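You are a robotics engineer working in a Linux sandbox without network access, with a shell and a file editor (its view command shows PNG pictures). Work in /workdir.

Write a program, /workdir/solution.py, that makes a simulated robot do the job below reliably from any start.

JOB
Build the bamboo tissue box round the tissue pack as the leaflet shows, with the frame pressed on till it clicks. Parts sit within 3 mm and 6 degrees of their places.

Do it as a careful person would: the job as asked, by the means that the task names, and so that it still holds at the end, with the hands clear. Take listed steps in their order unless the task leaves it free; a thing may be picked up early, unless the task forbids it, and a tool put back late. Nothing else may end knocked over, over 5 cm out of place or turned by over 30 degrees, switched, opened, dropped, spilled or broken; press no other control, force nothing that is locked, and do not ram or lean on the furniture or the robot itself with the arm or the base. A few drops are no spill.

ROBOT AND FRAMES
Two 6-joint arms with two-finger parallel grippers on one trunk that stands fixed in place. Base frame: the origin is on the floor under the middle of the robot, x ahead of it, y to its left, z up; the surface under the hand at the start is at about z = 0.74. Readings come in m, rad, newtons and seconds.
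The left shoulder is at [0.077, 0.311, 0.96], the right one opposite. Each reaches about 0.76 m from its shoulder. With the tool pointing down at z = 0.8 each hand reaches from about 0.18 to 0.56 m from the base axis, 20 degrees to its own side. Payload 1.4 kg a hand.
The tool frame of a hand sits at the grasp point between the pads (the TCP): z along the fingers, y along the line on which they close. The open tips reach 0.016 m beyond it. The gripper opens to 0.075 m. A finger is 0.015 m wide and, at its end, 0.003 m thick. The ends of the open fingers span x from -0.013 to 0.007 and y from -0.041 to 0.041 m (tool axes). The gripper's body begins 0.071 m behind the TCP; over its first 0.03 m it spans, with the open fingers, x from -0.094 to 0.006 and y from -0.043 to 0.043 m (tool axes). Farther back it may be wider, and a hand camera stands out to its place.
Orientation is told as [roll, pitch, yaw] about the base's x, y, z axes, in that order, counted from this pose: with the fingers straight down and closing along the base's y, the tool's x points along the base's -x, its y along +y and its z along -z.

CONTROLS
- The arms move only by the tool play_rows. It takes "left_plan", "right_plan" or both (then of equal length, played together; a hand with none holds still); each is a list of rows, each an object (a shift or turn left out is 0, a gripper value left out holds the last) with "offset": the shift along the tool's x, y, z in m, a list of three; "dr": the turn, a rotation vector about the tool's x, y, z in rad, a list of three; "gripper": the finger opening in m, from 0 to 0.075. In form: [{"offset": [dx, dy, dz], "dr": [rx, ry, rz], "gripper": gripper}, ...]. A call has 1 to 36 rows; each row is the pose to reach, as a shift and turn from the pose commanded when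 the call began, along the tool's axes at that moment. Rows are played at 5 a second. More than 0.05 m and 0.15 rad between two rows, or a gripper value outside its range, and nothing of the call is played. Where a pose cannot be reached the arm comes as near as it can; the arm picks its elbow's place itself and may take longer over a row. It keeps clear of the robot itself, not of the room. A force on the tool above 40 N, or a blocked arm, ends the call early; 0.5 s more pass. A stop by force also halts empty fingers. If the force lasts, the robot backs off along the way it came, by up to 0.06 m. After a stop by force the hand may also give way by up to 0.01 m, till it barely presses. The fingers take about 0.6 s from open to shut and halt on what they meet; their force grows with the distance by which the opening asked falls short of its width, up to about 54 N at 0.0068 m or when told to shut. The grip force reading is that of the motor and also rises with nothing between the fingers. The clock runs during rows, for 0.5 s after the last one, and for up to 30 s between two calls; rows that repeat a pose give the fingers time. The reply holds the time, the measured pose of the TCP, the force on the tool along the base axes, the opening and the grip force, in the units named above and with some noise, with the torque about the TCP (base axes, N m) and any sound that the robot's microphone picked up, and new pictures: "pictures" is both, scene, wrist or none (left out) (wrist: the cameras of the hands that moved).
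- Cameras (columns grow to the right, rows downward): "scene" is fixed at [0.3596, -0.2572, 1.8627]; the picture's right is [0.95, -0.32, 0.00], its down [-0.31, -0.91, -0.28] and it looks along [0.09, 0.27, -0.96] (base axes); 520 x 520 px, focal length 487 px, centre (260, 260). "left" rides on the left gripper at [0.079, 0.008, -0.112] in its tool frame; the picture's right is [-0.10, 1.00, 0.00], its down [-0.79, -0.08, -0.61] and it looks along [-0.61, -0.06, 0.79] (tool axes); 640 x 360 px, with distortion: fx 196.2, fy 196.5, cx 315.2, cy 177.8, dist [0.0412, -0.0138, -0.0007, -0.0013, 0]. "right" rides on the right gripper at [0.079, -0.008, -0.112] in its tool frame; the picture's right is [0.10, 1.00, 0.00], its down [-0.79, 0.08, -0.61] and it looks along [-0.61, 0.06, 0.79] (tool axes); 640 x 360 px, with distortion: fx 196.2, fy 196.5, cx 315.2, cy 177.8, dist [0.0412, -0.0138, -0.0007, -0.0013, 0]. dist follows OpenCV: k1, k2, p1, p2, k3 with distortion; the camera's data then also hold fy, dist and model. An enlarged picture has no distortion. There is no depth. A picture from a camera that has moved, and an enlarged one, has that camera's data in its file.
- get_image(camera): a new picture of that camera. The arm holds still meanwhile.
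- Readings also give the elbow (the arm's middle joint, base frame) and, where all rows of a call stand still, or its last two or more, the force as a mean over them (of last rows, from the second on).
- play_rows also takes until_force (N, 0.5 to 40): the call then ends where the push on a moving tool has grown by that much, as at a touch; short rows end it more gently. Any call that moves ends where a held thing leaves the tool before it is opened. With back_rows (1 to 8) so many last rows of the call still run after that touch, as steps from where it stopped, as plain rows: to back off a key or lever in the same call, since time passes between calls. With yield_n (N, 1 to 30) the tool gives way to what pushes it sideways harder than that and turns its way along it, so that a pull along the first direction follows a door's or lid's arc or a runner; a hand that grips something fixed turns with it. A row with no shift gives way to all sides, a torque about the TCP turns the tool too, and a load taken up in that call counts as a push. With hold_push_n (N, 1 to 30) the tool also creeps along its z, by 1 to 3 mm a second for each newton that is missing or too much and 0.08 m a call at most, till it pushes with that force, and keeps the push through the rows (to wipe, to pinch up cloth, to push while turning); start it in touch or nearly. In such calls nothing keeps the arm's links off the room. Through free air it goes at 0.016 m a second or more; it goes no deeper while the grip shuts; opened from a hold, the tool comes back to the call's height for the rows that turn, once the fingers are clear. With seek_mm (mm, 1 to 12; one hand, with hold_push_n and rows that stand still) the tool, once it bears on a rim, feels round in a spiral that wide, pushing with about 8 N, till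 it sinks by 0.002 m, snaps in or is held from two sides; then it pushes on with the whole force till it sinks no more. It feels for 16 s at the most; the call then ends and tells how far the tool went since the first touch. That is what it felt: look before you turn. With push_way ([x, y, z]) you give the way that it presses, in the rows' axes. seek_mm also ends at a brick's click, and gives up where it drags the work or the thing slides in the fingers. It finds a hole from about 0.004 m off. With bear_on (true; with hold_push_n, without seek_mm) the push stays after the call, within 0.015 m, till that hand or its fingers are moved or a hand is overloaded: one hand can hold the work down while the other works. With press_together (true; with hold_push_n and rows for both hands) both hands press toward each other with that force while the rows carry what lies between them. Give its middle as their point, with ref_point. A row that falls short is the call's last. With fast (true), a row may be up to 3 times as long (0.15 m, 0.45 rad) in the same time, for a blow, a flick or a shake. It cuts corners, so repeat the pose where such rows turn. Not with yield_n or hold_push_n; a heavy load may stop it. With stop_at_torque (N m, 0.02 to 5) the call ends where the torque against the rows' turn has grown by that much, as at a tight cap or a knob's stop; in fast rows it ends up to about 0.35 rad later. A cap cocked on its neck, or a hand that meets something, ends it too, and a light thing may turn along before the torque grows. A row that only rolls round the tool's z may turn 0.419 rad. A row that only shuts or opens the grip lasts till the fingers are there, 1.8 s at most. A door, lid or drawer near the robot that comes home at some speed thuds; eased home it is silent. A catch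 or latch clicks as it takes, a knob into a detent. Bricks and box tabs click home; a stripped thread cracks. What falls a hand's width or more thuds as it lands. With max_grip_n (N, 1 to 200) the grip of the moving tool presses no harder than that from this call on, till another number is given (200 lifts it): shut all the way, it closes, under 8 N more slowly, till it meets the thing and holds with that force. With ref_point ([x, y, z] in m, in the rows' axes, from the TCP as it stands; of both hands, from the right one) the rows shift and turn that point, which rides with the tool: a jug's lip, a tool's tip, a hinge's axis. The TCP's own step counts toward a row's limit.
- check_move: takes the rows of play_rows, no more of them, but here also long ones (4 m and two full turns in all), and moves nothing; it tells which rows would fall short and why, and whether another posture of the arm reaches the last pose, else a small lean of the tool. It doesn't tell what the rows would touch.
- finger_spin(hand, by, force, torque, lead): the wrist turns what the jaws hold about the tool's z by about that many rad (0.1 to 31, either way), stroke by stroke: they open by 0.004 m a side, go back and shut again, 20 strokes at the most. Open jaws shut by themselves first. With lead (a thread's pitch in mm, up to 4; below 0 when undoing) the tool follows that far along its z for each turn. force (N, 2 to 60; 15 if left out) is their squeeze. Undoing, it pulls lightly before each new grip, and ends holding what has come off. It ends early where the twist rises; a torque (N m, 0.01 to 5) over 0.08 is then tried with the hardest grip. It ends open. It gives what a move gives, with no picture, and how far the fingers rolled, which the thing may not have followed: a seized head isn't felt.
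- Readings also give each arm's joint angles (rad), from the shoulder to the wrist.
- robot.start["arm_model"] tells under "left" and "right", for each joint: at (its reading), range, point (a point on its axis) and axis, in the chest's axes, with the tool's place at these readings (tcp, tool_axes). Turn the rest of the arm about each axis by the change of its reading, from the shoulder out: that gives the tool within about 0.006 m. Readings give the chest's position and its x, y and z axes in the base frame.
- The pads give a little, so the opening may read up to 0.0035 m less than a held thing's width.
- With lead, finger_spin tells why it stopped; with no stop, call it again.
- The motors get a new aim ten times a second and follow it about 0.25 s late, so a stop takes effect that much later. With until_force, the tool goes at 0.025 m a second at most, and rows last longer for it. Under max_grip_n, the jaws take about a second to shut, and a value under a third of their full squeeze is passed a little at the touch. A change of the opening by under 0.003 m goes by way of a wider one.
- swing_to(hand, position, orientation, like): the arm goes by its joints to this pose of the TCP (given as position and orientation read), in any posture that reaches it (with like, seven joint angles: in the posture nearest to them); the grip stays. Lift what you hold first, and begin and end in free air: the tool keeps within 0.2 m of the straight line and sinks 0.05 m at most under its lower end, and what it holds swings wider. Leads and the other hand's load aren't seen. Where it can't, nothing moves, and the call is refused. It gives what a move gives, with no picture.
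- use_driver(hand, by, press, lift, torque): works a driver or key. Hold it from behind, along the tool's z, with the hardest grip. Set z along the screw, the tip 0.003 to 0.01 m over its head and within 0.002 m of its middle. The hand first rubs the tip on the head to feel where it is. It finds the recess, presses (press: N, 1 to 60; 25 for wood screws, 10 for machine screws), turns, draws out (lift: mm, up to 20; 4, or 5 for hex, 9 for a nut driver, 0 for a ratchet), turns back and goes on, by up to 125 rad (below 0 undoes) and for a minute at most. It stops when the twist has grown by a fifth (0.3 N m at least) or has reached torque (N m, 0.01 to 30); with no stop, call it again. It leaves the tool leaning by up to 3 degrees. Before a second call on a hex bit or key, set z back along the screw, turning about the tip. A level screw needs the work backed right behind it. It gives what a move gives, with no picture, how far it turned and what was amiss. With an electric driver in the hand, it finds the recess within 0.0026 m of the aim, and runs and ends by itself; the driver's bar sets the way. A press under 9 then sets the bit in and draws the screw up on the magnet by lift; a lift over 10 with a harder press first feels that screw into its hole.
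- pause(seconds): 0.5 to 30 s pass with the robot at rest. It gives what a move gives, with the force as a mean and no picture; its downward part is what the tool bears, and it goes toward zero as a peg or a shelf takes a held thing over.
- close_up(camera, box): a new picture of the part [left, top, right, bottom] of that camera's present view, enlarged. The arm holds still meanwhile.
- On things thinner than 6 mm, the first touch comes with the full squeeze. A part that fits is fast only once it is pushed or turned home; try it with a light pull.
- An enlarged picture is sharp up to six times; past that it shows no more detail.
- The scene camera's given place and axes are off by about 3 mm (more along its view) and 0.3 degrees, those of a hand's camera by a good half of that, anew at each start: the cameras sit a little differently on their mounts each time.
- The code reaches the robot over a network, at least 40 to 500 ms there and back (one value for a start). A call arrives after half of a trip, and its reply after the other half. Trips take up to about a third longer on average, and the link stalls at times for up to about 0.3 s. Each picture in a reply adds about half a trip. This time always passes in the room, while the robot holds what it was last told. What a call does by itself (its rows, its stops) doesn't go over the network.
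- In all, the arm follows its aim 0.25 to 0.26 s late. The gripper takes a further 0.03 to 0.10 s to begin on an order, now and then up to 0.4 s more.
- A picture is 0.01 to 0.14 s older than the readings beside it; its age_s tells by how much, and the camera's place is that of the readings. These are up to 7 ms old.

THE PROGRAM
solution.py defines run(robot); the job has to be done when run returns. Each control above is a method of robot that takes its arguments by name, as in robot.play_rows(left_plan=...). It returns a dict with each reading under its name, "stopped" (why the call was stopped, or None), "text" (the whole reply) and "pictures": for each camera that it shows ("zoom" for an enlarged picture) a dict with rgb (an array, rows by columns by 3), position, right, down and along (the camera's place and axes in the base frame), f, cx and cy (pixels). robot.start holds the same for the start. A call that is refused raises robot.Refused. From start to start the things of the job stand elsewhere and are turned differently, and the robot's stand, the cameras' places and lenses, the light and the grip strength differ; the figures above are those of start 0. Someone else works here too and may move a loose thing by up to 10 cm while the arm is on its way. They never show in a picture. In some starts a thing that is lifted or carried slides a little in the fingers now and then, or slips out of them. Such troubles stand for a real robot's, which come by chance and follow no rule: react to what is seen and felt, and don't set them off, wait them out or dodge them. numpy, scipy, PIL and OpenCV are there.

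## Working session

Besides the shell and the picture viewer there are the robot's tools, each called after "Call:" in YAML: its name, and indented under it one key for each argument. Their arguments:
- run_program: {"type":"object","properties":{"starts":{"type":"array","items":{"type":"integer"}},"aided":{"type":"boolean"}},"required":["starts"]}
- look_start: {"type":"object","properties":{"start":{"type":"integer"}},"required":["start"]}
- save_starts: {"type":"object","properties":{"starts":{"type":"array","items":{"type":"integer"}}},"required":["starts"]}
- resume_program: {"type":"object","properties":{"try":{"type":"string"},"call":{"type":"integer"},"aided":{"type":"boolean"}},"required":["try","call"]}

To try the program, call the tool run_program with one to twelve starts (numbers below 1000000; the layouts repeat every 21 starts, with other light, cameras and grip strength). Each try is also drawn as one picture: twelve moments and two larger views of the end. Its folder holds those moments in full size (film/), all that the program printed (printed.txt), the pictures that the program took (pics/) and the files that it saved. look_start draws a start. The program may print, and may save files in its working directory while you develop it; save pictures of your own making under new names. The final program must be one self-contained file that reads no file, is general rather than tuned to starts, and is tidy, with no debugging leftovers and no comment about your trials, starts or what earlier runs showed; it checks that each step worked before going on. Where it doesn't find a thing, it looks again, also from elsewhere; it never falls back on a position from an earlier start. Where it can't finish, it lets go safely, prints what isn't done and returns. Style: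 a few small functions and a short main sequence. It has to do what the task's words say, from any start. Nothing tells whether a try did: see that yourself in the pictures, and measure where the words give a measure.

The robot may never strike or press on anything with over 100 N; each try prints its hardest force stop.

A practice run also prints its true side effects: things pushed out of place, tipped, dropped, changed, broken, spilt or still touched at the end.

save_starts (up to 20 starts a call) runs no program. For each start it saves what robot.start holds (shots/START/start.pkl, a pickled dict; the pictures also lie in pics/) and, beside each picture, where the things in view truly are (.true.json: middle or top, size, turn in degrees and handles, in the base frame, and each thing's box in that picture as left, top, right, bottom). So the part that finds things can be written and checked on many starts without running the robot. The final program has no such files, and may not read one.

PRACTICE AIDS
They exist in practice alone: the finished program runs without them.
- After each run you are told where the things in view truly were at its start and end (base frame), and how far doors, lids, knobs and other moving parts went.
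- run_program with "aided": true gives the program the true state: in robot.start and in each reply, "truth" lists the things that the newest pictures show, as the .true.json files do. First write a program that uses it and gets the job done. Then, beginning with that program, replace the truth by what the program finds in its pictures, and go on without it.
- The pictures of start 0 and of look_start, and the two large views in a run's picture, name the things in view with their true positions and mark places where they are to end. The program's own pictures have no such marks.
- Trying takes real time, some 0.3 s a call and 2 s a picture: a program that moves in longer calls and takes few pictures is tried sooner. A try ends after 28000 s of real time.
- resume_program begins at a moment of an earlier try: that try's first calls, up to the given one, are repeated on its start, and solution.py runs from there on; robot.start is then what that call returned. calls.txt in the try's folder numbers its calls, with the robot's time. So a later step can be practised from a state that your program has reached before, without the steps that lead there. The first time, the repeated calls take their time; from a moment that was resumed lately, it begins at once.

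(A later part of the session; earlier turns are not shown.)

```bash
cd /workdir && cat src/e_arm.py src/f_plan.py
```

```text
# ---------------------------------------------------------------- an arm that learns where its hand truly is

CRUISE = TABLE + 0.128
PLATFORM = np.array([0.17, 0.48, 0.865])
WIDE_OPEN = 0.075
ERROR_SPREAD = np.r_[[0.025] * 3, [0.05] * 3, [0.012] * 3, 0.006, 0.015, 0.002, [0.002] * 3, [0.008] * 3]
MODEL_NOISE = np.diag([0.0013] * 3 + [0.006] * 3) ** 2
OUTERMOST = np.vstack([HOUSING, blades(WIDE_OPEN)])
OUTERMOST = OUTERMOST[ConvexHull(OUTERMOST).vertices]
STICKING = np.array([0.0007] * 3 + [0.002] * 3)
IN_HAND = np.array([0.0006, 0.0003, 0.0004, 0.006, 0.012, 0.006])
SLID, PUSHED = np.array([0.004, 0.0003, 0.004, 0.006, 0.06, 0.006]), np.array([0.012, 0.012, 0, 0, 0, 0.15])
PARKS = {"back": (0.01, 0.58, 0.97), "aside": (0.19, 0.67, 0.95), "laden": (0.29, 0.47, 0.93)}


def read_pose(reply, hand):
    return pose(reply[hand + "_position"], Rotation.from_euler("xyz", reply[hand + "_orientation"]).as_matrix() @ DOWN)


def tool_at(position, yaw=0.0, tilt=0.0, lean=0.0):
    """A tool pose from fingers-down: tilted about the closing line, leant across it, then turned."""
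    return pose(position, rot(Z * yaw) @ rot(X * lean) @ rot(-Y * tilt) @ DOWN)


def in_platform(points):
    return (np.abs(points) < PLATFORM).all(axis=1).any()


class Arm:
    """Poses given to an arm are true ones; it converts them with a model of its errors fitted to its pictures."""

    def __init__(self, robot, bench, hand):
        self.robot, self.bench, self.hand = robot, bench, hand
        self.reading = self.command = read_pose(robot.start, hand)
        self.lens = robot.start["pictures"][hand]
        self.mount = inv(self.reading) @ camera_pose(self.lens)
        self.gap, self.force, self.heard = WIDE_OPEN, np.zeros(3), ""
        self.load, self.grasp, self.grip, self.first_grip = None, None, None, None
        self.lag, self.adrift, self.parked, self.view = np.zeros(6), True, None, None
        self.shots, self.residue, self.covariance = [], np.zeros(6), np.diag(ERROR_SPREAD ** 2)
        self.set_errors(np.zeros(len(ERROR_SPREAD)))

    # the model: offsets of the joints, a shift that the joints share, a lean of the shoulder, an offset of the tool

    def set_errors(self, errors):
        shoulder = pose(SHOULDER[self.hand])
        self.errors = errors
        self.root = shoulder @ pose(matrix=rot(errors[9:12])) @ inv(shoulder)
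        self.end = nudged(np.eye(4), errors[12:])

    def model(self, q):
        """The tool's pose at these readings, and how it changes with the errors."""
        shares = joint_shares(self.hand, q)
        tool, points, axes = chain(self.hand, q + self.errors[:6] + shares @ self.errors[6:9])
        tool = self.root @ tool @ self.end
        joints = twists(tool, apply(self.root, points), axes @ self.root[:3, :3].T)
        own_axes = np.kron(np.eye(2), tool[:3, :3].T)
        return tool, np.vstack([joints, shares.T @ joints, twists(tool, SHOULDER[self.hand], np.eye(3)), own_axes]).T

    def learn(self, reading, tool, noise):
        q = inverse(self.hand, reading)[0]
        self.shots.append((q, tool, inv(MODEL_NOISE + noise)))
        for _ in range(2):
            information, pull = np.diag(ERROR_SPREAD ** -2.0), -self.errors / ERROR_SPREAD ** 2
            for angles, seen, weight in self.shots:
                expected, rates = self.model(angles)
                information = information + rates.T @ weight @ rates
                pull = pull + rates.T @ weight @ gap_between(seen, expected)
            self.covariance = inv(information)
            self.set_errors(self.errors + self.covariance @ pull)
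        self.residue = gap_between(tool, self.model(q)[0])

    def true(self, reading):
        return nudged(self.model(inverse(self.hand, reading)[0])[0], self.residue)

    @property
    def tool(self):
        return self.true(self.reading)

    def joints(self, tool, rounds=0):
        """The readings for a tool pose, refined in rounds, and the room left: in rad at the joints' ends, in dm of reach."""
        bare, shift = inv(self.root) @ nudged(tool, -self.residue) @ inv(self.end), self.errors[6:9]
        out = tool[:3, 3] - SHOULDER[self.hand]
        gain = shift[:2] @ out[:2] / norm(out[:2])
        q, spare = inverse(self.hand, shifted(bare, -shift), abs(gain))
        q = q - self.errors[:6]
        for _ in range(rounds):
            q = inverse(self.hand, bare, abs(gain) - gain)[0] - self.errors[:6] - joint_shares(self.hand, q) @ shift
        return q, min((q - Q_LOW).min(), (Q_HIGH - q).min(), 10 * (spare - 0.001))

    def room(self, tool):
        """The room left at a pose; none if the hand would meet the platform or the arm's own foot."""
        q, room = self.joints(tool)
        if room < -0.02 or tool[0, 3] > 0.38:
            return room
        points = apply(forward(self.hand, q), OUTERMOST)
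        foot = norm(points[:, :2] - SHOULDER[self.hand][:2], axis=1) < 0.09
        return -1.0 if foot.any() or in_platform(points) else room

    # free space

    def fits(self, tool, gap, relief):
        """Whether the hand and the forearm keep clear of the things, and the fingers of the platform, at this pose."""
        if not (relief.clears(apply(tool, blades(gap))) and relief.clears(apply(tool, HOUSING), wide=True)):
            return False
        if tool[0, 3] < 0.33 and in_platform(apply(forward(self.hand, self.joints(tool)[0]), blades(gap))):
            return False
        elbow, wrist, hand = chain(self.hand, inverse(self.hand, tool)[0])[1][2:5]
        spine = np.vstack([np.linspace(wrist, hand, 4), np.linspace(wrist, (wrist + elbow) / 2, 6)])
        return relief.clears((spine[:, None] + LINK).reshape(-1, 3), wide=True)

    def within_reach(self, tool, room=0.03):
        """This pose, drawn toward the shoulder or away from it as far as needed."""
        inward = (SHOULDER[self.hand] - tool[:3, 3]) * (1, 1, 0)
        inward *= math.copysign(1 / norm(inward), norm(inward) - 0.38)
        return next((t for t in (shifted(tool, inward * d) for d in np.arange(0, 0.2, 0.005)) if self.room(t) > room), None)

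    def way_up(self, tool, cargo, righting=0.0):
        """Poses that raise the hand, and these points riding with it, above everything on the table; each may right it by a share."""
        rise = CRUISE - apply(tool, np.vstack([OUTERMOST, cargo]))[:, 2].min()
        poses = [tool]
        for _ in range(math.ceil(rise / 0.015)):
            poses.append(self.within_reach(nudged(poses[-1], np.r_[Z * 0.015, righting * np.cross(Z, poses[-1][:3, 2])]), 0.0))
            if poses[-1] is None:
                return None
        return poses

    def cargo(self):
        return apply(self.grip, np.vstack(self.load.shape.corners)) if self.load else np.zeros((0, 3))

    # moving

    def note(self, reply):
        self.reading, self.gap = read_pose(reply, self.hand), reply[self.hand + "_finger_gap"]
        self.force = np.array(reply.get(self.hand + "_mean force", reply[self.hand + "_force"]))
        self.heard += " ".join(line for line in reply["text"].splitlines() if line.startswith("heard"))
        if self.load:
            self.load.pose = self.tool @ self.grip
        return reply

    def closed_on(self, grasp):
        return max(0.001, grasp.width - 0.006) < self.gap < grasp.width + 0.004

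    def check_hold(self):
        if self.load and not self.closed_on(self.grasp):
            body, self.load = self.load, None
            self.bench.drop(body)
            self.set_gap(self.grasp.gap)
            raise Trouble(f"the {body.kind} slipped out")

    def play(self, readings, gap=None, **options):
        """Plays poses as they are read; tells why it stopped, if it did."""
        self.parked = None
        for first in range(0, len(readings), 36):
            way = [self.command] + readings[first:first + 36]
            steps = [inv(self.command) @ reading for reading in way[1:]]
            rows = [{"offset": step[:3, 3].tolist(), "dr": rotvec(step).tolist()} for step in steps]
            if gap is not None:
                rows[0]["gripper"] = float(gap)
            reply = self.note(self.robot.play_rows(**{self.hand + "_plan": rows}, **options))
            self.command = way[-1]
            if "is now the measured one" in reply["text"]:
                self.command, self.adrift = self.reading, True
            elif reply["stopped"] or "out of reach" in reply["text"]:
                passed = [t for pair in zip(way, way[1:]) for t in between(*pair, 0.0005, 0.005)]
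                self.command, self.adrift = min(passed, key=lambda t: norm(gap_between(t, self.reading) / STICKING)), True
            self.check_hold()
            if reply["stopped"]:
                return reply["stopped"]
        return None

    def follow(self, poses, pace=0.04, rest=0, gap=None, **options):
        readings = [self.command]
        for tool in poses:
            q, room = self.joints(tool, 4)
            if room < -0.1:
                raise Trouble("the way is out of reach")
            readings += between(readings[-1], forward(self.hand, np.clip(q, Q_LOW, Q_HIGH)), pace, 0.14)
        return self.play(readings[1:] + readings[-1:] * rest, gap, **options)

    def line(self, goal, pace=0.02, **options):
        return self.follow(between(self.true(self.command), goal, pace), **options)

    def note_lag(self):
        """Notes, in free air, how far the hand hangs off its command, leaving out what is mere sticking."""
        lag = gap_between(self.true(self.command), self.tool)
        self.lag = lag - np.clip(lag, -STICKING, STICKING)

    def steer(self, goal, pace=0.004, **options):
        return self.line(nudged(goal, self.lag), pace, **options)

    def feel(self, goal, force):
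        """Steers on till something holds the hand; a stop from which it gets on again was mere friction."""
        for _ in range(4):
            start = self.reading
            if not self.steer(goal, until_force=force):
                return True
            if norm(self.reading[:3, 3] - start[:3, 3]) < 0.002:
                break
        return False

    def set_gap(self, gap, **options):
        self.play([self.command], gap, **options)

    def settle(self, reading):
        """Commands a pose outright, in free air, so that the command is known again."""
        angles = Rotation.from_matrix(reading[:3, :3] @ DOWN).as_euler("xyz")
        self.note(self.robot.swing_to(hand=self.hand, position=reading[:3, 3].tolist(), orientation=angles.tolist()))
        self.command, self.adrift = reading, False

    def travel(self, goal, gap=None):
        """Goes up, across above everything, and down to the goal."""
        tool, cargo = self.true(self.command), self.cargo()
        up, down = (self.way_up(end, cargo) or self.way_up(end, cargo, 0.08) for end in (tool, goal))
        if not (up and down):
            raise Trouble("no way up")
        start, end = self.joints(up[-1], 4)[0], self.joints(down[-1], 4)[0]
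        count = math.ceil((np.abs(end - start).max() + np.abs(end - start).sum()) / 0.24)
        across = [nudged(self.model(q)[0], self.residue) for q in np.linspace(start, end, count + 1)[1:-1]]
        across = [(self.way_up(tool, cargo) or [tool])[-1] for tool in across]
        rise, onward = up[2::2] + up[-1:], across + down[-1:] + down[-3:0:-2] + [goal, goal]
        if gap is None or len(up) == 1:
            stopped = self.follow(rise + onward, gap=gap)
        else:
            stopped = self.follow(rise) or self.follow(onward, gap=gap)
        if stopped:
            raise Trouble(stopped)
        if self.adrift:
            self.settle(self.command)
        self.note_lag()

    def park(self, place="back"):
        position = np.array(PARKS["laden" if self.load else place]) * (1, SIDE[self.hand], 1)
        out = position - SHOULDER[self.hand]
        if self.parked != place:
            self.travel(tool_at(position, math.atan2(out[1], out[0])))
            self.parked = place

    # looking

    def overview(self):
        return self.picture(apply(self.tool @ self.mount, [Z]), 640)

    def picture(self, points, least=160):
        """An enlarged view of these points, taken at rest."""
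        self.note(self.robot.pause(seconds=0.5))
        self.check_hold()
        local = apply(inv(self.tool @ self.mount), points)
        pixels = self.lens["f"] * local[:, :2] / np.maximum(local[:, 2:], 0.02) + (self.lens["cx"], self.lens["cy"])
        box = box_round(np.vstack([pixels - 20, pixels + 20]), np.array([640, 360]), least, 16 / 9)
        picture = self.robot.close_up(camera=self.hand, box=box)["pictures"]["zoom"]
        self.given = inv(self.reading) @ camera_pose(picture)  # DEBUG
        return View(picture, self.tool @ self.mount)

    def find_fingers(self):
        """Finds where the camera sits on the hand, from the fingertips in its picture."""
        view = self.picture(apply(self.tool, [(0, -0.045, 0.01), (0, 0.045, 0.01)]), 150)
        hand = gripper(self.tool, WIDE_OPEN)
        fit = Fit(view, hand, [Freedom(hand, self.tool, (0.0025, 0.0025, 0.0025, 0, 0, 0))])
        print("fingers", self.hand, round(fit.support(*hand), 2), fit.amount * 2.5, mm(gap_between(self.given, self.mount)))  # DEBUG
        if fit.support(*hand) < 0.6:
            return False
        offset = inv(self.tool) @ fit.motions()[0] @ self.tool
        self.mount = inv(offset) @ self.mount
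        self.shots = [(q, seen @ offset, weight) for q, seen, weight in self.shots]
        return True

    def fit(self, view, things, focus, doubt, loose):
        """Fits the things and the part in hand; the first freedom stands for the error in the hand's own pose."""
        tool, held = self.tool, [self.load] if self.load else []
        freedoms = [Freedom(things, pose(tool[:3, 3]), doubt)]
        freedoms += [Freedom(self.bench.group(body), body.pose, loose.get(body, slack(body))) for body in things]
        freedoms += [Freedom(held, tool, loose.get(body, IN_HAND)) for body in held]
        return Fit(view, things + held + gripper(tool, self.gap), freedoms, [body for body in focus if body.kind in PANELS])

    def look(self, *focus, loose=(), least=320):
        """Fits the things in view to a picture of the focus; tells whether each of the focus was found."""
        view = self.picture(np.vstack([body.points() for body in focus]), least)
        tool, rates, loose = self.tool, self.model(inverse(self.hand, self.reading)[0])[1], dict(loose)
        in_view = [body.base or body for body in self.bench.bodies if body in focus or view.inside(view.project(body.points()), -30).any()]
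        things = [body for body in self.bench.without(self.load) if (body.base or body) in in_view]
        things.sort(key=lambda body: body.base is not None)
        doubt = np.linalg.cholesky(rates @ self.covariance @ rates.T + MODEL_NOISE)
        if self.load:
            self.load.pose = tool @ self.first_grip
        fit = self.fit(view, things, focus, doubt, loose)
        for body in [body for body in focus if not body.base and not body.fallen and body not in loose]:
< truncated lines 290-376 >
... tips @ tool[:3, :3].T
    lowest = tips[tips[:, 2] < tips[:, 2].min() + 0.0005]
    return pose(point - np.r_[lowest[:, :2].mean(axis=0), lowest[:, 2].min()], tool[:3, :3])


@functools.cache
def grasps(kind):
    """The ways to hold a part, in its own frame."""
    out = []
    for quarters, offset, width, gap, height, slides, cost in HOLDS[kind]:
        for quarter, slide, flip, tilt in itertools.product(quarters, {s * d for d in slides for s in (-1, 1)}, (0, 1), TILTS):
            tool = tool_at((0, 0, 0), flip * math.pi, tilt)
            tool = shifted(pose((0, 0, on_tips(np.zeros(3), tool)[2, 3]), tool[:3, :3]), np.array([slide, offset, height]) / 1000)
            tool = shifted(tool, -tool[:3, 2] * (1, 1, 0) * (0.002 if kind == "post" else 0.009))
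            out.append(Grasp(flat(0, 0, 0, quarter * math.pi / 2) @ tool, width / 1000, gap / 1000, cost + tilt ** 2 + abs(slide) / 80))
    return out


@functools.cache
def lying_grasps():
    """The ways to hold a post that lies on its side; those that slant toward its peg can stand it up."""
    lying, turns = pose(Z * 0.01, rot(Y * math.pi / 2)), itertools.product((0, math.pi), (0.8, 0.7, 0.55, 0.3, 0, -0.4, -0.5))
    tools = [on_tips(np.array([0.042, 0, 0.003]), tool_at((0, 0, 0), yaw, tilt)) for yaw, tilt in turns]
    return [Grasp(inv(turned(lying, quarter)) @ tool, 0.02, 0.036, 0.6 + 0.15 * tool[2, 2], True) for quarter in range(4) for tool in tools]


def free_spot(kind, at, relief):
    points = apply(at, hull_points(kind))
    points[:, 2] = TABLE + 0.006
    return relief.clears(points, wide=True) and ((points[:, :2] > WORK_AREA[0]) & (points[:, :2] < WORK_AREA[1])).all()


def accessible(arm, kind, at, grasp, relief):
    """Whether the arm can bring the part down to this pose from above, or take it up from there."""
    tool, cargo = at @ grasp.tool, apply(inv(grasp.tool), hull_points(kind))
    if not arm.fits(tool, grasp.gap, relief):
        return False
    way = arm.way_up(tool, cargo)
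    if way is None:
        return False
    for lower, upper in zip(way, way[1:]):
        drawn_in = np.abs(upper - tool)[:2, 3].max() > 1e-6
        if drawn_in and not all(relief.clears(apply(t, cargo), wide=True) and arm.fits(t, grasp.gap, relief) for t in (lower, upper)):
            return False
    return True


def catches(body, way):
    """Points behind those top edges of a part by which it can be drawn this way, each with its distance from the edge."""
    edges = body.shape.edges
    edges = edges[(np.abs(edges[:, [5, 8]]).max(axis=1) < 0.01) & (edges[:, 11] > 0.5) & (edges[:, 2] > 0.005)][::2]
    points, normals = apply(body.pose, edges[:, :3]), edges[:, 6:9] @ body.pose[:3, :3].T
    askew = np.abs(np.cross(points - body.pose[:3, 3], way)[:, 2]) / 0.03 + 8 * (1 + normals @ way)
    return [(points[k] + normals[k] * back - Z * depth, back) for k in np.argsort(askew)[:(askew < 1.3).sum()]
            for back, depth in ((0.008, 0.006), (0.014, 0.006), (0.019, 0.005))]


def distance(point, *hands):
    """How far a point lies from the shoulder of this hand, or else from the nearer one."""
    return min(norm(point[:2] - SHOULDER[hand][:2]) for hand in hands or SHOULDER)


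def tightness(room):
    return 2.5 * max(0.0, 0.25 - room) if room > 0.035 else math.inf


class Planner:
    """Chooses arms, grasps and places from what the bench holds."""

    def __init__(self, bench, arms):
        self.bench, self.arms, self.site = bench, arms, flat(*HANDIEST, TABLE, math.pi / 4)

    def choose_site(self):
        """Finds the handiest place for the box that the stand and the rack leave free."""
        relief = Relief(self.bench.all(*HOLDERS.values()))
        relief.wide = grown(relief.wide, 0.02)
        shifts = sorted(itertools.product(np.arange(0, 0.13, 0.01), np.arange(-0.14, 0.15, 0.01)), key=norm)
        sites = (flat(*(HANDIEST + shift), TABLE, math.pi / 4) for shift in shifts)
        self.site = next((at for at in sites if free_spot("board", at, relief)), self.site)

    def on_site(self, body):
        relief = Relief([body])
        relief.wide = grown(relief.wide, 0.012)
        return not free_spot("board", self.site, relief)

    def relief(self, body):
        return Relief(self.bench.without(*self.bench.group(body), *(arm.load for arm in self.arms)))

    def ranked(self, kind, at):
        """Each arm's grasps that are within its reach at this pose, the easiest first."""
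        options = lying_grasps() if kind == "post" and not upright(at) else grasps(kind)
        moves = [Move(arm, grasp, at, grasp.cost + tightness(arm.room(at @ grasp.tool))) for arm in self.arms for grasp in options]
        return sorted((move for move in moves if move.cost < math.inf), key=lambda move: move.cost)

    def takes(self, kind, at, relief):
        return (move for move in self.ranked(kind, at) if accessible(move.arm, kind, at, move.grasp, relief))

    def holds(self, body):
        """The grasp in which a part is held, or else those in which it can be taken."""
        held = [Move(arm, arm.grasp, None, 0.0) for arm in self.arms if arm.load is body]
        return held or list(self.takes(body.kind, body.pose, self.relief(body)))

    def carry(self, body, places, takes):
        """The easiest way to bring a part to one of these places in one grasp, or None."""
        relief = self.relief(body)
        moves = [take._replace(place=at, cost=take.cost + tightness(take.arm.room(at @ take.grasp.tool)))
                 for take in takes for at in places]
        moves = sorted((move for move in moves if move.cost < math.inf), key=lambda move: move.cost)
        return next((move for move in moves if accessible(move.arm, body.kind, move.place, move.grasp, relief)), None)

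    def spots(self, body):
        """Free places in a part's holder, or on the table if it has none."""
        if body.kind not in HOLDERS:
            return self.table_spots(body)
        holder, others = self.bench.all(HOLDERS[body.kind])[0], self.bench.without(body)
        homes = [part.pose for part in as_packed(holder.kind, holder.pose)[1:]]
        homes = [at for at in homes if all(norm(at[:3, 3] - other.pose[:3, 3]) > 0.015 for other in others)]
        return [turned(at, quarter) for at in homes for quarter in range(0, 4, 1 if body.kind == "post" else 2)]

    def table_spots(self, body):
        """Free places on the table for a part, or for a post on its side, those that are handy for an arm first."""
        relief = Relief(self.bench.without(body))
        attitude = inv(levelled(body.pose)) @ landed("post", body.pose, Z, []) if body.kind == "post" else np.eye(4)
        relief.wide = grown(relief.wide, 0.016)
        grid = itertools.product(np.arange(0.26, 0.56, 0.04), np.arange(-0.48, 0.5, 0.04), np.arange(12) * math.pi / 6)
        spots = [flat(x, y, TABLE, yaw) @ attitude for x, y, yaw in grid if norm(self.site[:2, 3] - (x, y)) > 0.21]
        spots = [at for at in spots if free_spot(body.kind, at, relief)]
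        return sorted(spots, key=lambda at: abs(distance(at[:3, 3]) - 0.38) + 0.3 * norm(at[:3, 3] - body.pose[:3, 3]))

    def stage(self, body, places, limit, takes):
        """A move to a free spot from which the part can go on to one of these places at less than the given cost."""
        relief = self.relief(body)
        finals = [move for at in places for move in self.ranked(body.kind, at)
                  if move.cost < limit and accessible(move.arm, body.kind, at, move.grasp, relief)]
        for spot in self.spots(body)[:400] if takes and finals else ():
            onward = (m for m in finals if m.cost + tightness(m.arm.room(spot @ m.grasp.tool)) < limit)
            move = self.carry(body, [spot], takes[:12])
            if move and any(accessible(m.arm, body.kind, spot, m.grasp, relief) for m in onward):
                return move
        return None

    def stand_up(self, post):
        """A move that brings a post from the bare table into its stand, else one that lays it where that can be done; or None."""
        takes, holes, relief = self.holds(post), self.spots(post), self.relief(post)
        turns = filter(None, (self.carry(post, [spot], takes) for spot in self.table_spots(post)[:400]))
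        turns = (move for move in turns if self.carry(post, holes, [t for t in self.takes("post", move.place, relief) if t.cost < EASY]))
        level = all(arm.load is not post for arm in self.arms) and free_spot("post", post.pose, relief)
        return level and self.carry(post, holes, takes) or next(turns, None)

    def slides(self, body, bearings=range(75, 300, 15)):
        """Shifts over the table that meet nothing, as a rule toward the robot or sideways."""
        relief = self.relief(body)
        for way in (rot(Z * math.radians(bearing)) @ X for bearing in bearings):
            shifts = (way * length for length in np.arange(0.015, 0.25, 0.015))
            yield from itertools.takewhile(lambda shift: free_spot(body.kind, shifted(body.pose, shift), relief), shifts)

    def nearer(self, body):
        """Shifts of a part's holder that bring the part within reach, short ones to easy grasps first."""
        group = self.bench.group(body.base)
        options = [(shift, self.ranked(body.kind, shifted(body.pose, shift))[:8]) for shift in self.slides(body.base)]
        for shift, moves in sorted((pair for pair in options if pair[1]), key=lambda pair: pair[1][0].cost + 5 * norm(pair[0])):
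            relief = Relief(self.bench.without(*group) + [Body(b.kind, shifted(b.pose, shift)) for b in group if b is not body])
            if any(accessible(move.arm, body.kind, move.place, move.grasp, relief) for move in moves):
                yield shift

    def freeing(self, body, holder):
        """Shifts of a holder that make room to grasp a part beside it, short ones first."""
        group = self.bench.group(holder)
        for shift in sorted(self.slides(holder, range(0, 360, 30)), key=lambda shift: abs(norm(shift) - 0.035))[:30]:
            relief = Relief(self.bench.without(body, *group) + moved_to(group, shifted(holder.pose, 0.7 * shift)))
            if any(self.takes(body.kind, body.pose, relief)):
                yield shift

    def handier(self, body, places):
        """Shifts of a part's holder after which the part is easily carried to one of these places."""
        for shift in itertools.islice(self.nearer(body), 40):
            move = self.carry(body, places, self.ranked(body.kind, shifted(body.pose, shift))[:8])
            if move and move.cost < 0.7 * EASY:
                yield shift

    def hook(self, body, stroke, rake):
        """A way to catch an edge of a part and draw it along, with shut fingers or with a part held as a rake; or None."""
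        own, others, points = Relief([body]), self.relief(body), catches(body, stroke / norm(stroke))
        tips = apply(rake.grip, rake.part.shape.edges[:, :3]) if rake else blades(0.0)
        middle = body.pose[:3, 3]
        arms = [arm for arm in ([rake.arm] if rake else self.arms) if distance(middle, arm.hand) < distance(middle) + 0.08]
        for (pitch, roll), arm, (point, back) in itertools.product(HOOKS, arms, points):
            out = middle - SHOULDER[arm.hand]
            tool = on_tips(point, tool_at((0, 0, 0), math.atan2(out[1], out[0]), pitch) @ flat(0, 0, 0, roll), tips)
            whole = stroke * (1 + back / norm(stroke))
            path = [shifted(tool, whole * share) for share in np.linspace(0, 1, 6)]
            if (all(arm.room(t) > 0.03 for t in path) and own.clears(apply(tool, tips)) and arm.way_up(tool, tips)
                    and all(arm.fits(t, 0.0, others) and others.clears(apply(t, tips)) for t in path)):
                return Pull(arm, tool, whole)
        return None

    def pull(self, body, rake=None):
        """A stroke that takes a part well along a free way to where it is easily grasped, with the hand upright if it can be."""
        relief = self.relief(body)
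        grid = np.array(list(itertools.product(np.arange(-0.3, 0.05, 0.02), np.arange(-0.22, 0.23, 0.02), [0])))
        grid = grid[[free_spot(body.kind, shifted(body.pose, shift), relief) for shift in grid]]
        takes = (next(self.takes(body.kind, shifted(body.pose, shift), relief), None) for shift in grid)
        costs, steps = np.array([take.cost if take else math.inf for take in takes]), norm(grid - grid[:, None], axis=2)
        for _ in range(25):
            costs = np.where(steps < 0.03, costs + 5 * steps, math.inf).min(axis=1, initial=math.inf)

        def left(shift):
            hops, out = norm(grid - shift, axis=1), distance(body.pose[:3, 3] + shift)
            return (costs + 5 * hops)[hops < 0.025].min(initial=10 + 5 * out) + 40 * max(0.0, out - max(FAR, distance(body.pose[:3, 3])))

        shifts = self.slides(body, math.degrees(yaw_of(body.pose)) + np.arange(4) * 90) if body.kind in SLIPPERY else self.slides(body)
        strokes = [shift for shift in shifts if norm(shift) < 0.095 and left(shift) < left(np.zeros(3)) - 0.04]
        pulls = ((stroke, self.hook(body, stroke, rake)) for stroke in sorted(strokes, key=left))
        pulls = itertools.islice(((left(stroke) + 4 * pull.tool[2, 2], pull) for stroke, pull in pulls if pull), 5)
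        return min(pulls, key=lambda pair: pair[0], default=(0, None))[1]

    def remote(self, body):
        """Whether a part lies so far off that bare fingers would hardly catch it."""
        if distance(body.pose[:3, 3]) < FAR or self.holds(body):
            return False
        pull = self.pull(body)
        return pull is None or -pull.tool[2, 2] < math.cos(0.85)

    def borrow(self, body):
        """A part from a holder that would serve as a rake for a remote one, and the move that takes it; or None twice."""
        hand = min(SIDE, key=lambda hand: distance(body.pose[:3, 3], hand))
        parts = [part for holder in self.bench.all(*HOLDERS.values()) for part in self.bench.group(holder)[1:]]
        loans = [(part, next((take for take in self.holds(part) if take.arm.hand == hand), None)) for part in parts]
        loans = sorted((loan for loan in loans if loan[1]), key=lambda loan: loan[1].cost)[:3]
        return next(((part, take) for part, take in loans if self.pull(body, Rake(take.arm, part, inv(take.grasp.tool)))), (None, None))

    def tow(self, holder, shifts):
        """A move that slides a stand or a rack by the first of these shifts that an arm can manage, or None."""
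        takes, relief = list(self.takes(holder.kind, holder.pose, Relief(self.bench.without(holder)))), self.relief(holder)
        for shift in shifts if takes else ():
            way = between(holder.pose, shifted(holder.pose, shift), 0.02)
            move = self.carry(holder, way[-1:], takes)
            if move and all(move.arm.fits(at @ move.grasp.tool, move.grasp.gap, relief) for at in way):
                return move
        return None
```

```bash
cd /workdir && cat src/h_build.py src/z_run.py; grep -n "moved\|still\|search" runs/046_start365/out.txt | head -40
```

```text
# ---------------------------------------------------------------- the leaflet's steps

# For each kind of part, in the leaflet's order: its places on the board, each with the poses that fill it.
PLACES = {
    "pack": [[flat(0, 0, 0.016, k * math.pi) for k in (0, 1)]],
    "post": [[flat(x / 1000, y / 1000, 0.016, k * math.pi / 2)] for k, (x, y) in enumerate(CORNERS)],
    "plate": [[flat(0, 0, 0.066, k * math.pi) for k in (0, 1)]],
    "short panel": [[flat(x, 0, 0.016, k * math.pi / 2) for k in (1, 3)] for x in (-0.064, 0.064)],
    "long panel": [[flat(0, y, 0.016, k * math.pi) for k in (0, 1)] for y in (-0.049, 0.049)],
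    "frame": [[flat(0, 0, 0.091, k * math.pi) for k in (0, 1)]],
    "lid": [[flat(0, 0, 0.097, k * math.pi) for k in (0, 1)]],
}
RAILS = ((0, 0.0495, 0.012), (0, -0.0495, 0.012), (0.0645, 0, 0.012), (-0.0645, 0, 0.012))
LOOKOUTS = ((0.28, -0.05), (0.42, 0.1), (0.54, 0.4))


class Builder:
    def __init__(self, robot):
        self.robot, self.bench, self.overhead = robot, Bench(), Overhead(robot)
        self.arms = [Arm(robot, self.bench, hand) for hand in SIDE]
        self.planner = Planner(self.bench, self.arms)
        self.homes, self.lost, self.rails = {}, [], list(RAILS)

    @property
    def board(self):
        return self.bench.all("board")[0]

    @property
    def loads(self):
        return [arm.load for arm in self.arms if arm.load]

    def use(self, arm):
        for other in self.arms:
            if other is not arm and not other.parked:
                other.park()
        return arm

    def cameras(self):
        """The cameras in the order in which they are tried, each once the arms are placed for it."""
        for place in ("back", "aside"):
            for arm in self.arms:
                arm.park(place)
            yield self.overhead
        for arm, (x, tilt) in itertools.product([arm for arm in self.arms if not arm.load], LOOKOUTS):
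            self.calibrate(arm)
            self.use(arm).travel(above(arm, tool_at((x, 0.22 * SIDE[arm.hand], TABLE), tilt=tilt), 0.24))
            yield arm

    def find_fallen(self, body):
        """Looks for a fallen part where it is thought to be, in the seats that it may have dropped into, then anywhere."""
        others, quarters = self.bench.without(body), range(4 if body.kind == "post" else 1)
        seats = [turned(at, k) for at in self.open_places(body.kind) for k in quarters]
        homes = self.planner.spots(body) if body.kind in HOLDERS else []
        guesses = ([body.pose], seats, homes, askew(body, seats + homes) if body.kind == "post" else [])
        return (any(find_at(self.overhead, body, poses, others) for poses in guesses if poses)
                or body.kind not in PANELS and find_anywhere(self.overhead, body, others))

    def take_stock(self):
        fallen = [body for body in self.bench.bodies if body.fallen]
        missing = [kind for kind in LOOSE if not any(body.base or body in self.loads + fallen for body in self.bench.all(kind))]
        for camera in self.cameras():
            missing = self.bench.survey(camera, missing)
            if camera is self.overhead:
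                fallen = [body for body in fallen if not self.find_fallen(body)]
                missing += [body.kind for body in fallen if body.kind in LOOSE]
                fallen = self.lost = [body for body in fallen if body.kind not in LOOSE]
            print("SURVEY missing", missing, [body.kind for body in fallen])  # DEBUG
            if not missing and not (fallen and camera is self.overhead):
                return
        unknown = [kind for kind in missing if not self.bench.all(kind)]
        if unknown:
            raise Trouble("not found: " + ", ".join(unknown))

    def calibrate(self, arm):
        if len(arm.shots) < 3:
            self.use(arm).calibrate()

    def find_kit(self):
        if not self.bench.bodies:
            self.take_stock()
        for arm in self.arms:
            self.calibrate(arm)

    def put_aside(self, move):
        body = self.use(move.arm).load
        if body.kind in HOLDERS and upright(move.place):
            seat(move.arm, move.place, self.bench.all(HOLDERS[body.kind])[0])
        else:
            set_down(move.arm, move.place)

    def put_down(self, body):
        takes = self.planner.holds(body)
        move = next(filter(None, (self.planner.carry(body, [spot], takes) for spot in self.planner.spots(body))), None)
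        if move is None:
            raise Trouble(f"no spot is free for the {body.kind}")
        self.put_aside(move)

    def take(self, body, move):
        if self.use(move.arm).load is not body:
            pick(body, move)

    def slide(self, holder, shifts):
        """Tows a stand or a rack by the first of these shifts that an arm can manage; tells whether there was one."""
        move = self.planner.tow(holder, shifts)
        if move:
            print("TOW", holder.kind, move.arm.hand, mm(gap_between(move.place, holder.pose))[:2])  # DEBUG
            self.homes.setdefault(holder, holder.pose)
            self.use(move.arm)
            tow(holder, move)
        return move is not None

    def pull(self, body, laden=None):
        """Draws a part nearer with bare fingers, or with what a laden arm holds; tells whether there was a way."""
        pull = self.planner.pull(body, laden and Rake(laden, laden.load, laden.grip))
        if pull:
            print("RAKE" if laden else "PULL", pull.arm.hand, pull.stroke * 1000, round(math.acos(min(1, -pull.tool[2, 2])), 2))  # DEBUG
            self.use(pull.arm)
            if not drag(body, pull):
                print("TROUBLE pulled astray")  # DEBUG
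                self.take_stock()
        return pull is not None

    def draw_near(self, body):
        """Tows the holder of a part that is out of reach, drags the part, or takes up another to rake it in with."""
        if body.base and self.slide(body.base, self.planner.nearer(body)) or body.kind in LOOSE and self.pull(body):
            return
        part, move = self.planner.borrow(body) if body.kind in LOOSE else (None, None)
        if part is None:
            raise Trouble(f"no hand can get at the {body.kind}")
        print("RAKE with", part.kind, round(float(move.cost), 2))  # DEBUG
        self.take(part, move)
        self.pull(body, move.arm)

    def stand_up(self, body):
        """Takes a lying post a step toward its stand, or tows the stand off if the fingers have no room."""
        move, stand = self.planner.stand_up(body) if body.kind == "post" else None, self.bench.all("stand")[0]
        if move:
            print("STANDUP", move.arm.hand, round(float(move.cost), 2), upright(move.place), round(float((body.pose @ move.grasp.tool)[2, 2]), 2))  # DEBUG
            self.take(body, move)
            self.put_aside(move)
        elif body.kind != "post" or self.planner.holds(body) or not self.slide(stand, self.planner.freeing(body, stand)):
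            raise Trouble(f"the {body.kind} has fallen over and cannot be set up")

    def fetch(self, body, places):
        """Gets a part into a hand, held so that it can go to one of the places."""
        for _ in range(14):
            laden = next((arm for arm in self.arms if arm.load not in (None, body)), None)
            if laden:
                if not (body.kind in LOOSE and self.planner.remote(body) and self.pull(body, laden)):
                    self.put_down(laden.load)
                continue
            takes = self.planner.holds(body)
            if takes[0].grasp.lying if takes else not upright(body.pose):
                self.stand_up(body)
                continue
            move = self.planner.carry(body, places(), takes)
            if move and body in self.loads:
                return move
            easy, racked = move and move.cost < EASY, body.base and body.kind in PANELS
            if racked and not easy and self.slide(body.base, self.planner.handier(body, places())):
                continue
            staged = None if easy or move and racked else self.planner.stage(body, places(), 0.5 * move.cost if move else 2 * EASY, takes)
            print("PLAN", body.kind, *[m and (m.arm.hand, round(float(m.cost), 2), m.grasp.tool[:3, 3] * 1000, round(math.acos(min(1, -m.grasp.tool[2, 2])), 2)) for m in (move, staged)])  # DEBUG
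            if staged or move:
                self.take(body, staged or move)
                if staged:
                    self.put_aside(staged)
            elif takes and takes[0].cost < EASY:
                break
            else:
                self.draw_near(body)
        raise Trouble(f"no grasp brings the {body.kind} to its place")

    def clear_site(self):
        self.planner.choose_site()
        for body in self.bench.all("pack", "plate", "frame", "lid"):
            if body in self.loads or body.fallen and body.pose[2, 3] > TABLE + 0.005 or self.planner.on_site(body):
                places = [self.planner.site @ at for at in PLACES[body.kind][0]]
                move = self.planner.stage(body, places, EASY, self.planner.holds(body))
                if move is None:
                    raise Trouble(f"no spot is free for the {body.kind}")
                print("CLEAR", body.kind, move.place[:2, 3])  # DEBUG
                self.take(body, move)
                self.put_aside(move)

    def lay_board(self):
        if not any(body.kind in ("board", *HOLDERS) for body in self.loads):
            self.clear_site()
        self.put_aside(self.fetch(self.board, lambda: [turned(self.planner.site, k) for k in (0, 2)]))

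    def open_places(self, kind):
        filled = [inv(self.board.pose) @ body.pose for body in self.bench.all(kind) if body.base is self.board]
        return [self.board.pose @ at for place in PLACES.get(kind, ()) for at in place
                if all(norm(at[:3, 3] - other[:3, 3]) > 0.02 for other in filled)]

    def ease(self, body):
        """Ranks parts: one in a hand or out of its holder goes first, or last if it has not been found or cannot be grasped."""
        takes = [] if body in self.lost else self.planner.holds(body)
        if not body.base:
            return -2 if body in self.loads else -1 if takes else math.inf
        move = self.planner.carry(body, self.open_places(body.kind), takes)
        return move.cost if move else 99

    def fell_home(self, body):
        """Whether a fallen part has dropped into one of its places, as seen from near."""
        at = min(self.open_places(body.kind), key=lambda at: norm(gap_between(body.pose, at) / SETTLED))
        takes, place = self.planner.holds(body), inv(self.board.pose) @ at
        if takes and norm(gap_between(body.pose, at) / SETTLED) < 8:
            hover(self.use(takes[0].arm), body, takes[0].grasp.tool, takes[0].grasp.gap)
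            print("HOME?", body.kind, mm(gap_between(body.pose, self.board.pose @ place)))  # DEBUG
            if in_place(body, self.board.pose @ place):
                body.pose, body.base, body.fallen = self.board.pose @ place, self.board, False
        return body.base is self.board

    def fit(self, kind):
        """Fits one more part of a kind, the easiest one."""
        print("=====", kind)  # DEBUG
        body = min((body for body in self.bench.all(kind) if body.base is not self.board), key=self.ease)
        if body.fallen and self.fell_home(body):
            return
        fetch = functools.partial(self.fetch, body, lambda: self.open_places(kind))
        for part in self.bench.all("plate", "frame", "lid") if kind in HOLDERS else ():
            if self.planner.remote(part):
                self.pull(part, fetch().arm)
        move = fetch()
        move.arm.heard = ""
        seat(self.use(move.arm), move.place, self.board)

    def click_frame(self):
        """Presses on the frame's rails in turn till it has been heard to click."""
        frame = self.bench.all("frame")[0]
        place = min(PLACES["frame"][0], key=lambda at: norm(gap_between(self.board.pose @ at, frame.pose)))
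        while not any(sound in arm.heard for arm in self.arms for sound in ("snap", "click")):
            if not self.rails:
                raise Trouble("the frame does not click")
            holds = [on_tips(np.array(self.rails[0]), tool_at((0, 0, 0), k * math.pi / 2)) for k in range(4)]
            arm, hold = max(itertools.product(self.arms, holds), key=lambda pair: pair[0].room(frame.pose @ pair[1]))
            print("PRESS", self.rails[0])  # DEBUG
            press(self.use(arm), frame, hold)
            del self.rails[0]
        frame.pose = self.board.pose @ place

    def put_back_holders(self):
        for holder, home in 3 * list(self.homes.items()):
            shift = home[:3, 3] - holder.pose[:3, 3]
            if norm(shift) > 0.02 and not self.slide(holder, (shift * share for share in (1, 0.9, 0.8, 0.7, 0.6))):
                raise Trouble(f"the {holder.kind} cannot be pushed back")

    def attempt(self, step):
        """Does a step; after trouble it takes stock and tries again."""
        troubles = []
        while len(troubles) < 7 and not any(troubles.count(trouble) > 3 for trouble in troubles):
            try:
                if troubles:
                    self.take_stock()
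                return step()
            except (Trouble, self.robot.Refused) as trouble:
                print("TROUBLE", trouble)  # DEBUG
                troubles.append(str(trouble))
        raise Trouble(troubles[-1])

    def withdraw(self):
        """Puts down what is still in a hand and takes both hands clear."""
        for arm in [arm for arm in self.arms if arm.load]:
            with contextlib.suppress(Trouble):
                self.put_down(arm.load)
            if arm.load:
                let_go(arm)
        self.use(None)


def run(robot):
    builder = Builder(robot)
    steps = [("find the kit", builder.find_kit), ("lay the floor board", builder.lay_board)]
    steps += [(f"fit the {kind}" if len(places) == 1 else f"fit {kind} {k + 1} of {len(places)}", functools.partial(builder.fit, kind))
              for kind, places in PLACES.items() for k in range(len(places))]
    steps.insert(-1, ("press the frame home", builder.click_frame))
    try:
        while steps:
            builder.attempt(steps[0][1])
            del steps[0]
    except Trouble as trouble:
        print(f"Stopped, as {trouble}. Not done: {', '.join(name for name, _ in steps)}.")
    for step in (builder.withdraw, builder.put_back_holders, builder.withdraw):
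        try:
            builder.attempt(step)
        except Trouble as trouble:
            print(f"Not tidied up, as {trouble}.")
5:search frame [0.96] [0.93]
6:search lid [0.95] [0.94]
7:search stand [0.93 0.63 0.62] [0.92]
12:search rack [0.44 0.33 0.92 0.47] [0.85 0.99]
13:search board [0.95 0.45] [0.99]
14:search plate [0.94] [0.94]
15:search pack [0.67 0.41 0.48] [0.94]
80:still frame 0.96 [ 0.3  1.4  0.   0.   0.  -0.2]
81:still lid 0.95 [ 0.1 -0.5  0.   0.   0.  -0.3]
82:still stand 0.9 [ 0.4 -0.9  0.  -0.  -0.   0.4]
83:still rack 0.94 [ 0.6  0.4  0.  -0.  -0.   0. ]
84:still board 0.06 [ 1.1 -0.9  0.  -0.  -0.   0.2]
85:still plate 0.95 [0.7 0.9 0.  0.  0.  0.1]
86:still pack 0.67 [-0.7 -0.5  0.  -0.  -0.   0. ]
87:search board [0.95 0.46] [0.98]
88:search pack [0.67 0.48 0.41] [0.94]
132:TROUBLE the pack has been moved
135:still frame 0.96 [ 0.3  1.4  0.   0.   0.  -0.2]
136:still lid 0.95 [ 0.4 -0.5  0.   0.   0.  -0.3]
137:still stand 0.9 [ 1.1 -0.3  0.  -0.  -0.   0.2]
138:still rack 0.94 [ 0.6  0.3  0.   0.   0.  -0. ]
139:still board 0.95 [ 1.1 -0.6  0.  -0.   0.   0.2]
140:still plate 0.95 [0.6 1.1 0.  0.  0.  0.2]
141:still pack 0.67 [-0.4 -0.3  0.   0.  -0.   0.1]
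142:search pack [0.67 0.49 0.41] [0.94]
148:TROUBLE the pack has been moved
151:still frame 0.96 [ 0.3  1.4  0.   0.   0.  -0.2]
152:still lid 0.95 [ 0.4 -0.4  0.   0.   0.  -0.3]
153:still stand 0.9 [ 1.1 -0.2  0.  -0.  -0.   0.1]
154:still rack 0.94 [ 0.6  0.4  0.   0.   0.  -0. ]
155:still board 0.95 [ 1.1 -0.6  0.  -0.   0.   0.2]
156:still plate 0.95 [0.6 1.1 0.  0.  0.  0.2]
157:still pack 0.67 [-0.2 -0.5  0.   0.  -0.   0. ]
158:search pack [0.67 0.49 0.41] [0.94]
164:TROUBLE the pack has been moved
167:still frame 0.96 [ 0.3  1.4  0.   0.   0.  -0.2]
168:still lid 0.95 [ 0.4 -0.4  0.   0.   0.  -0.3]
169:still stand 0.9 [ 1.1  0.1  0.  -0.  -0.   0.1]
170:still rack 0.94 [ 0.6  0.4  0.   0.   0.  -0. ]
171:still board 0.95 [ 1.1 -0.6  0.  -0.   0.   0.2]
```

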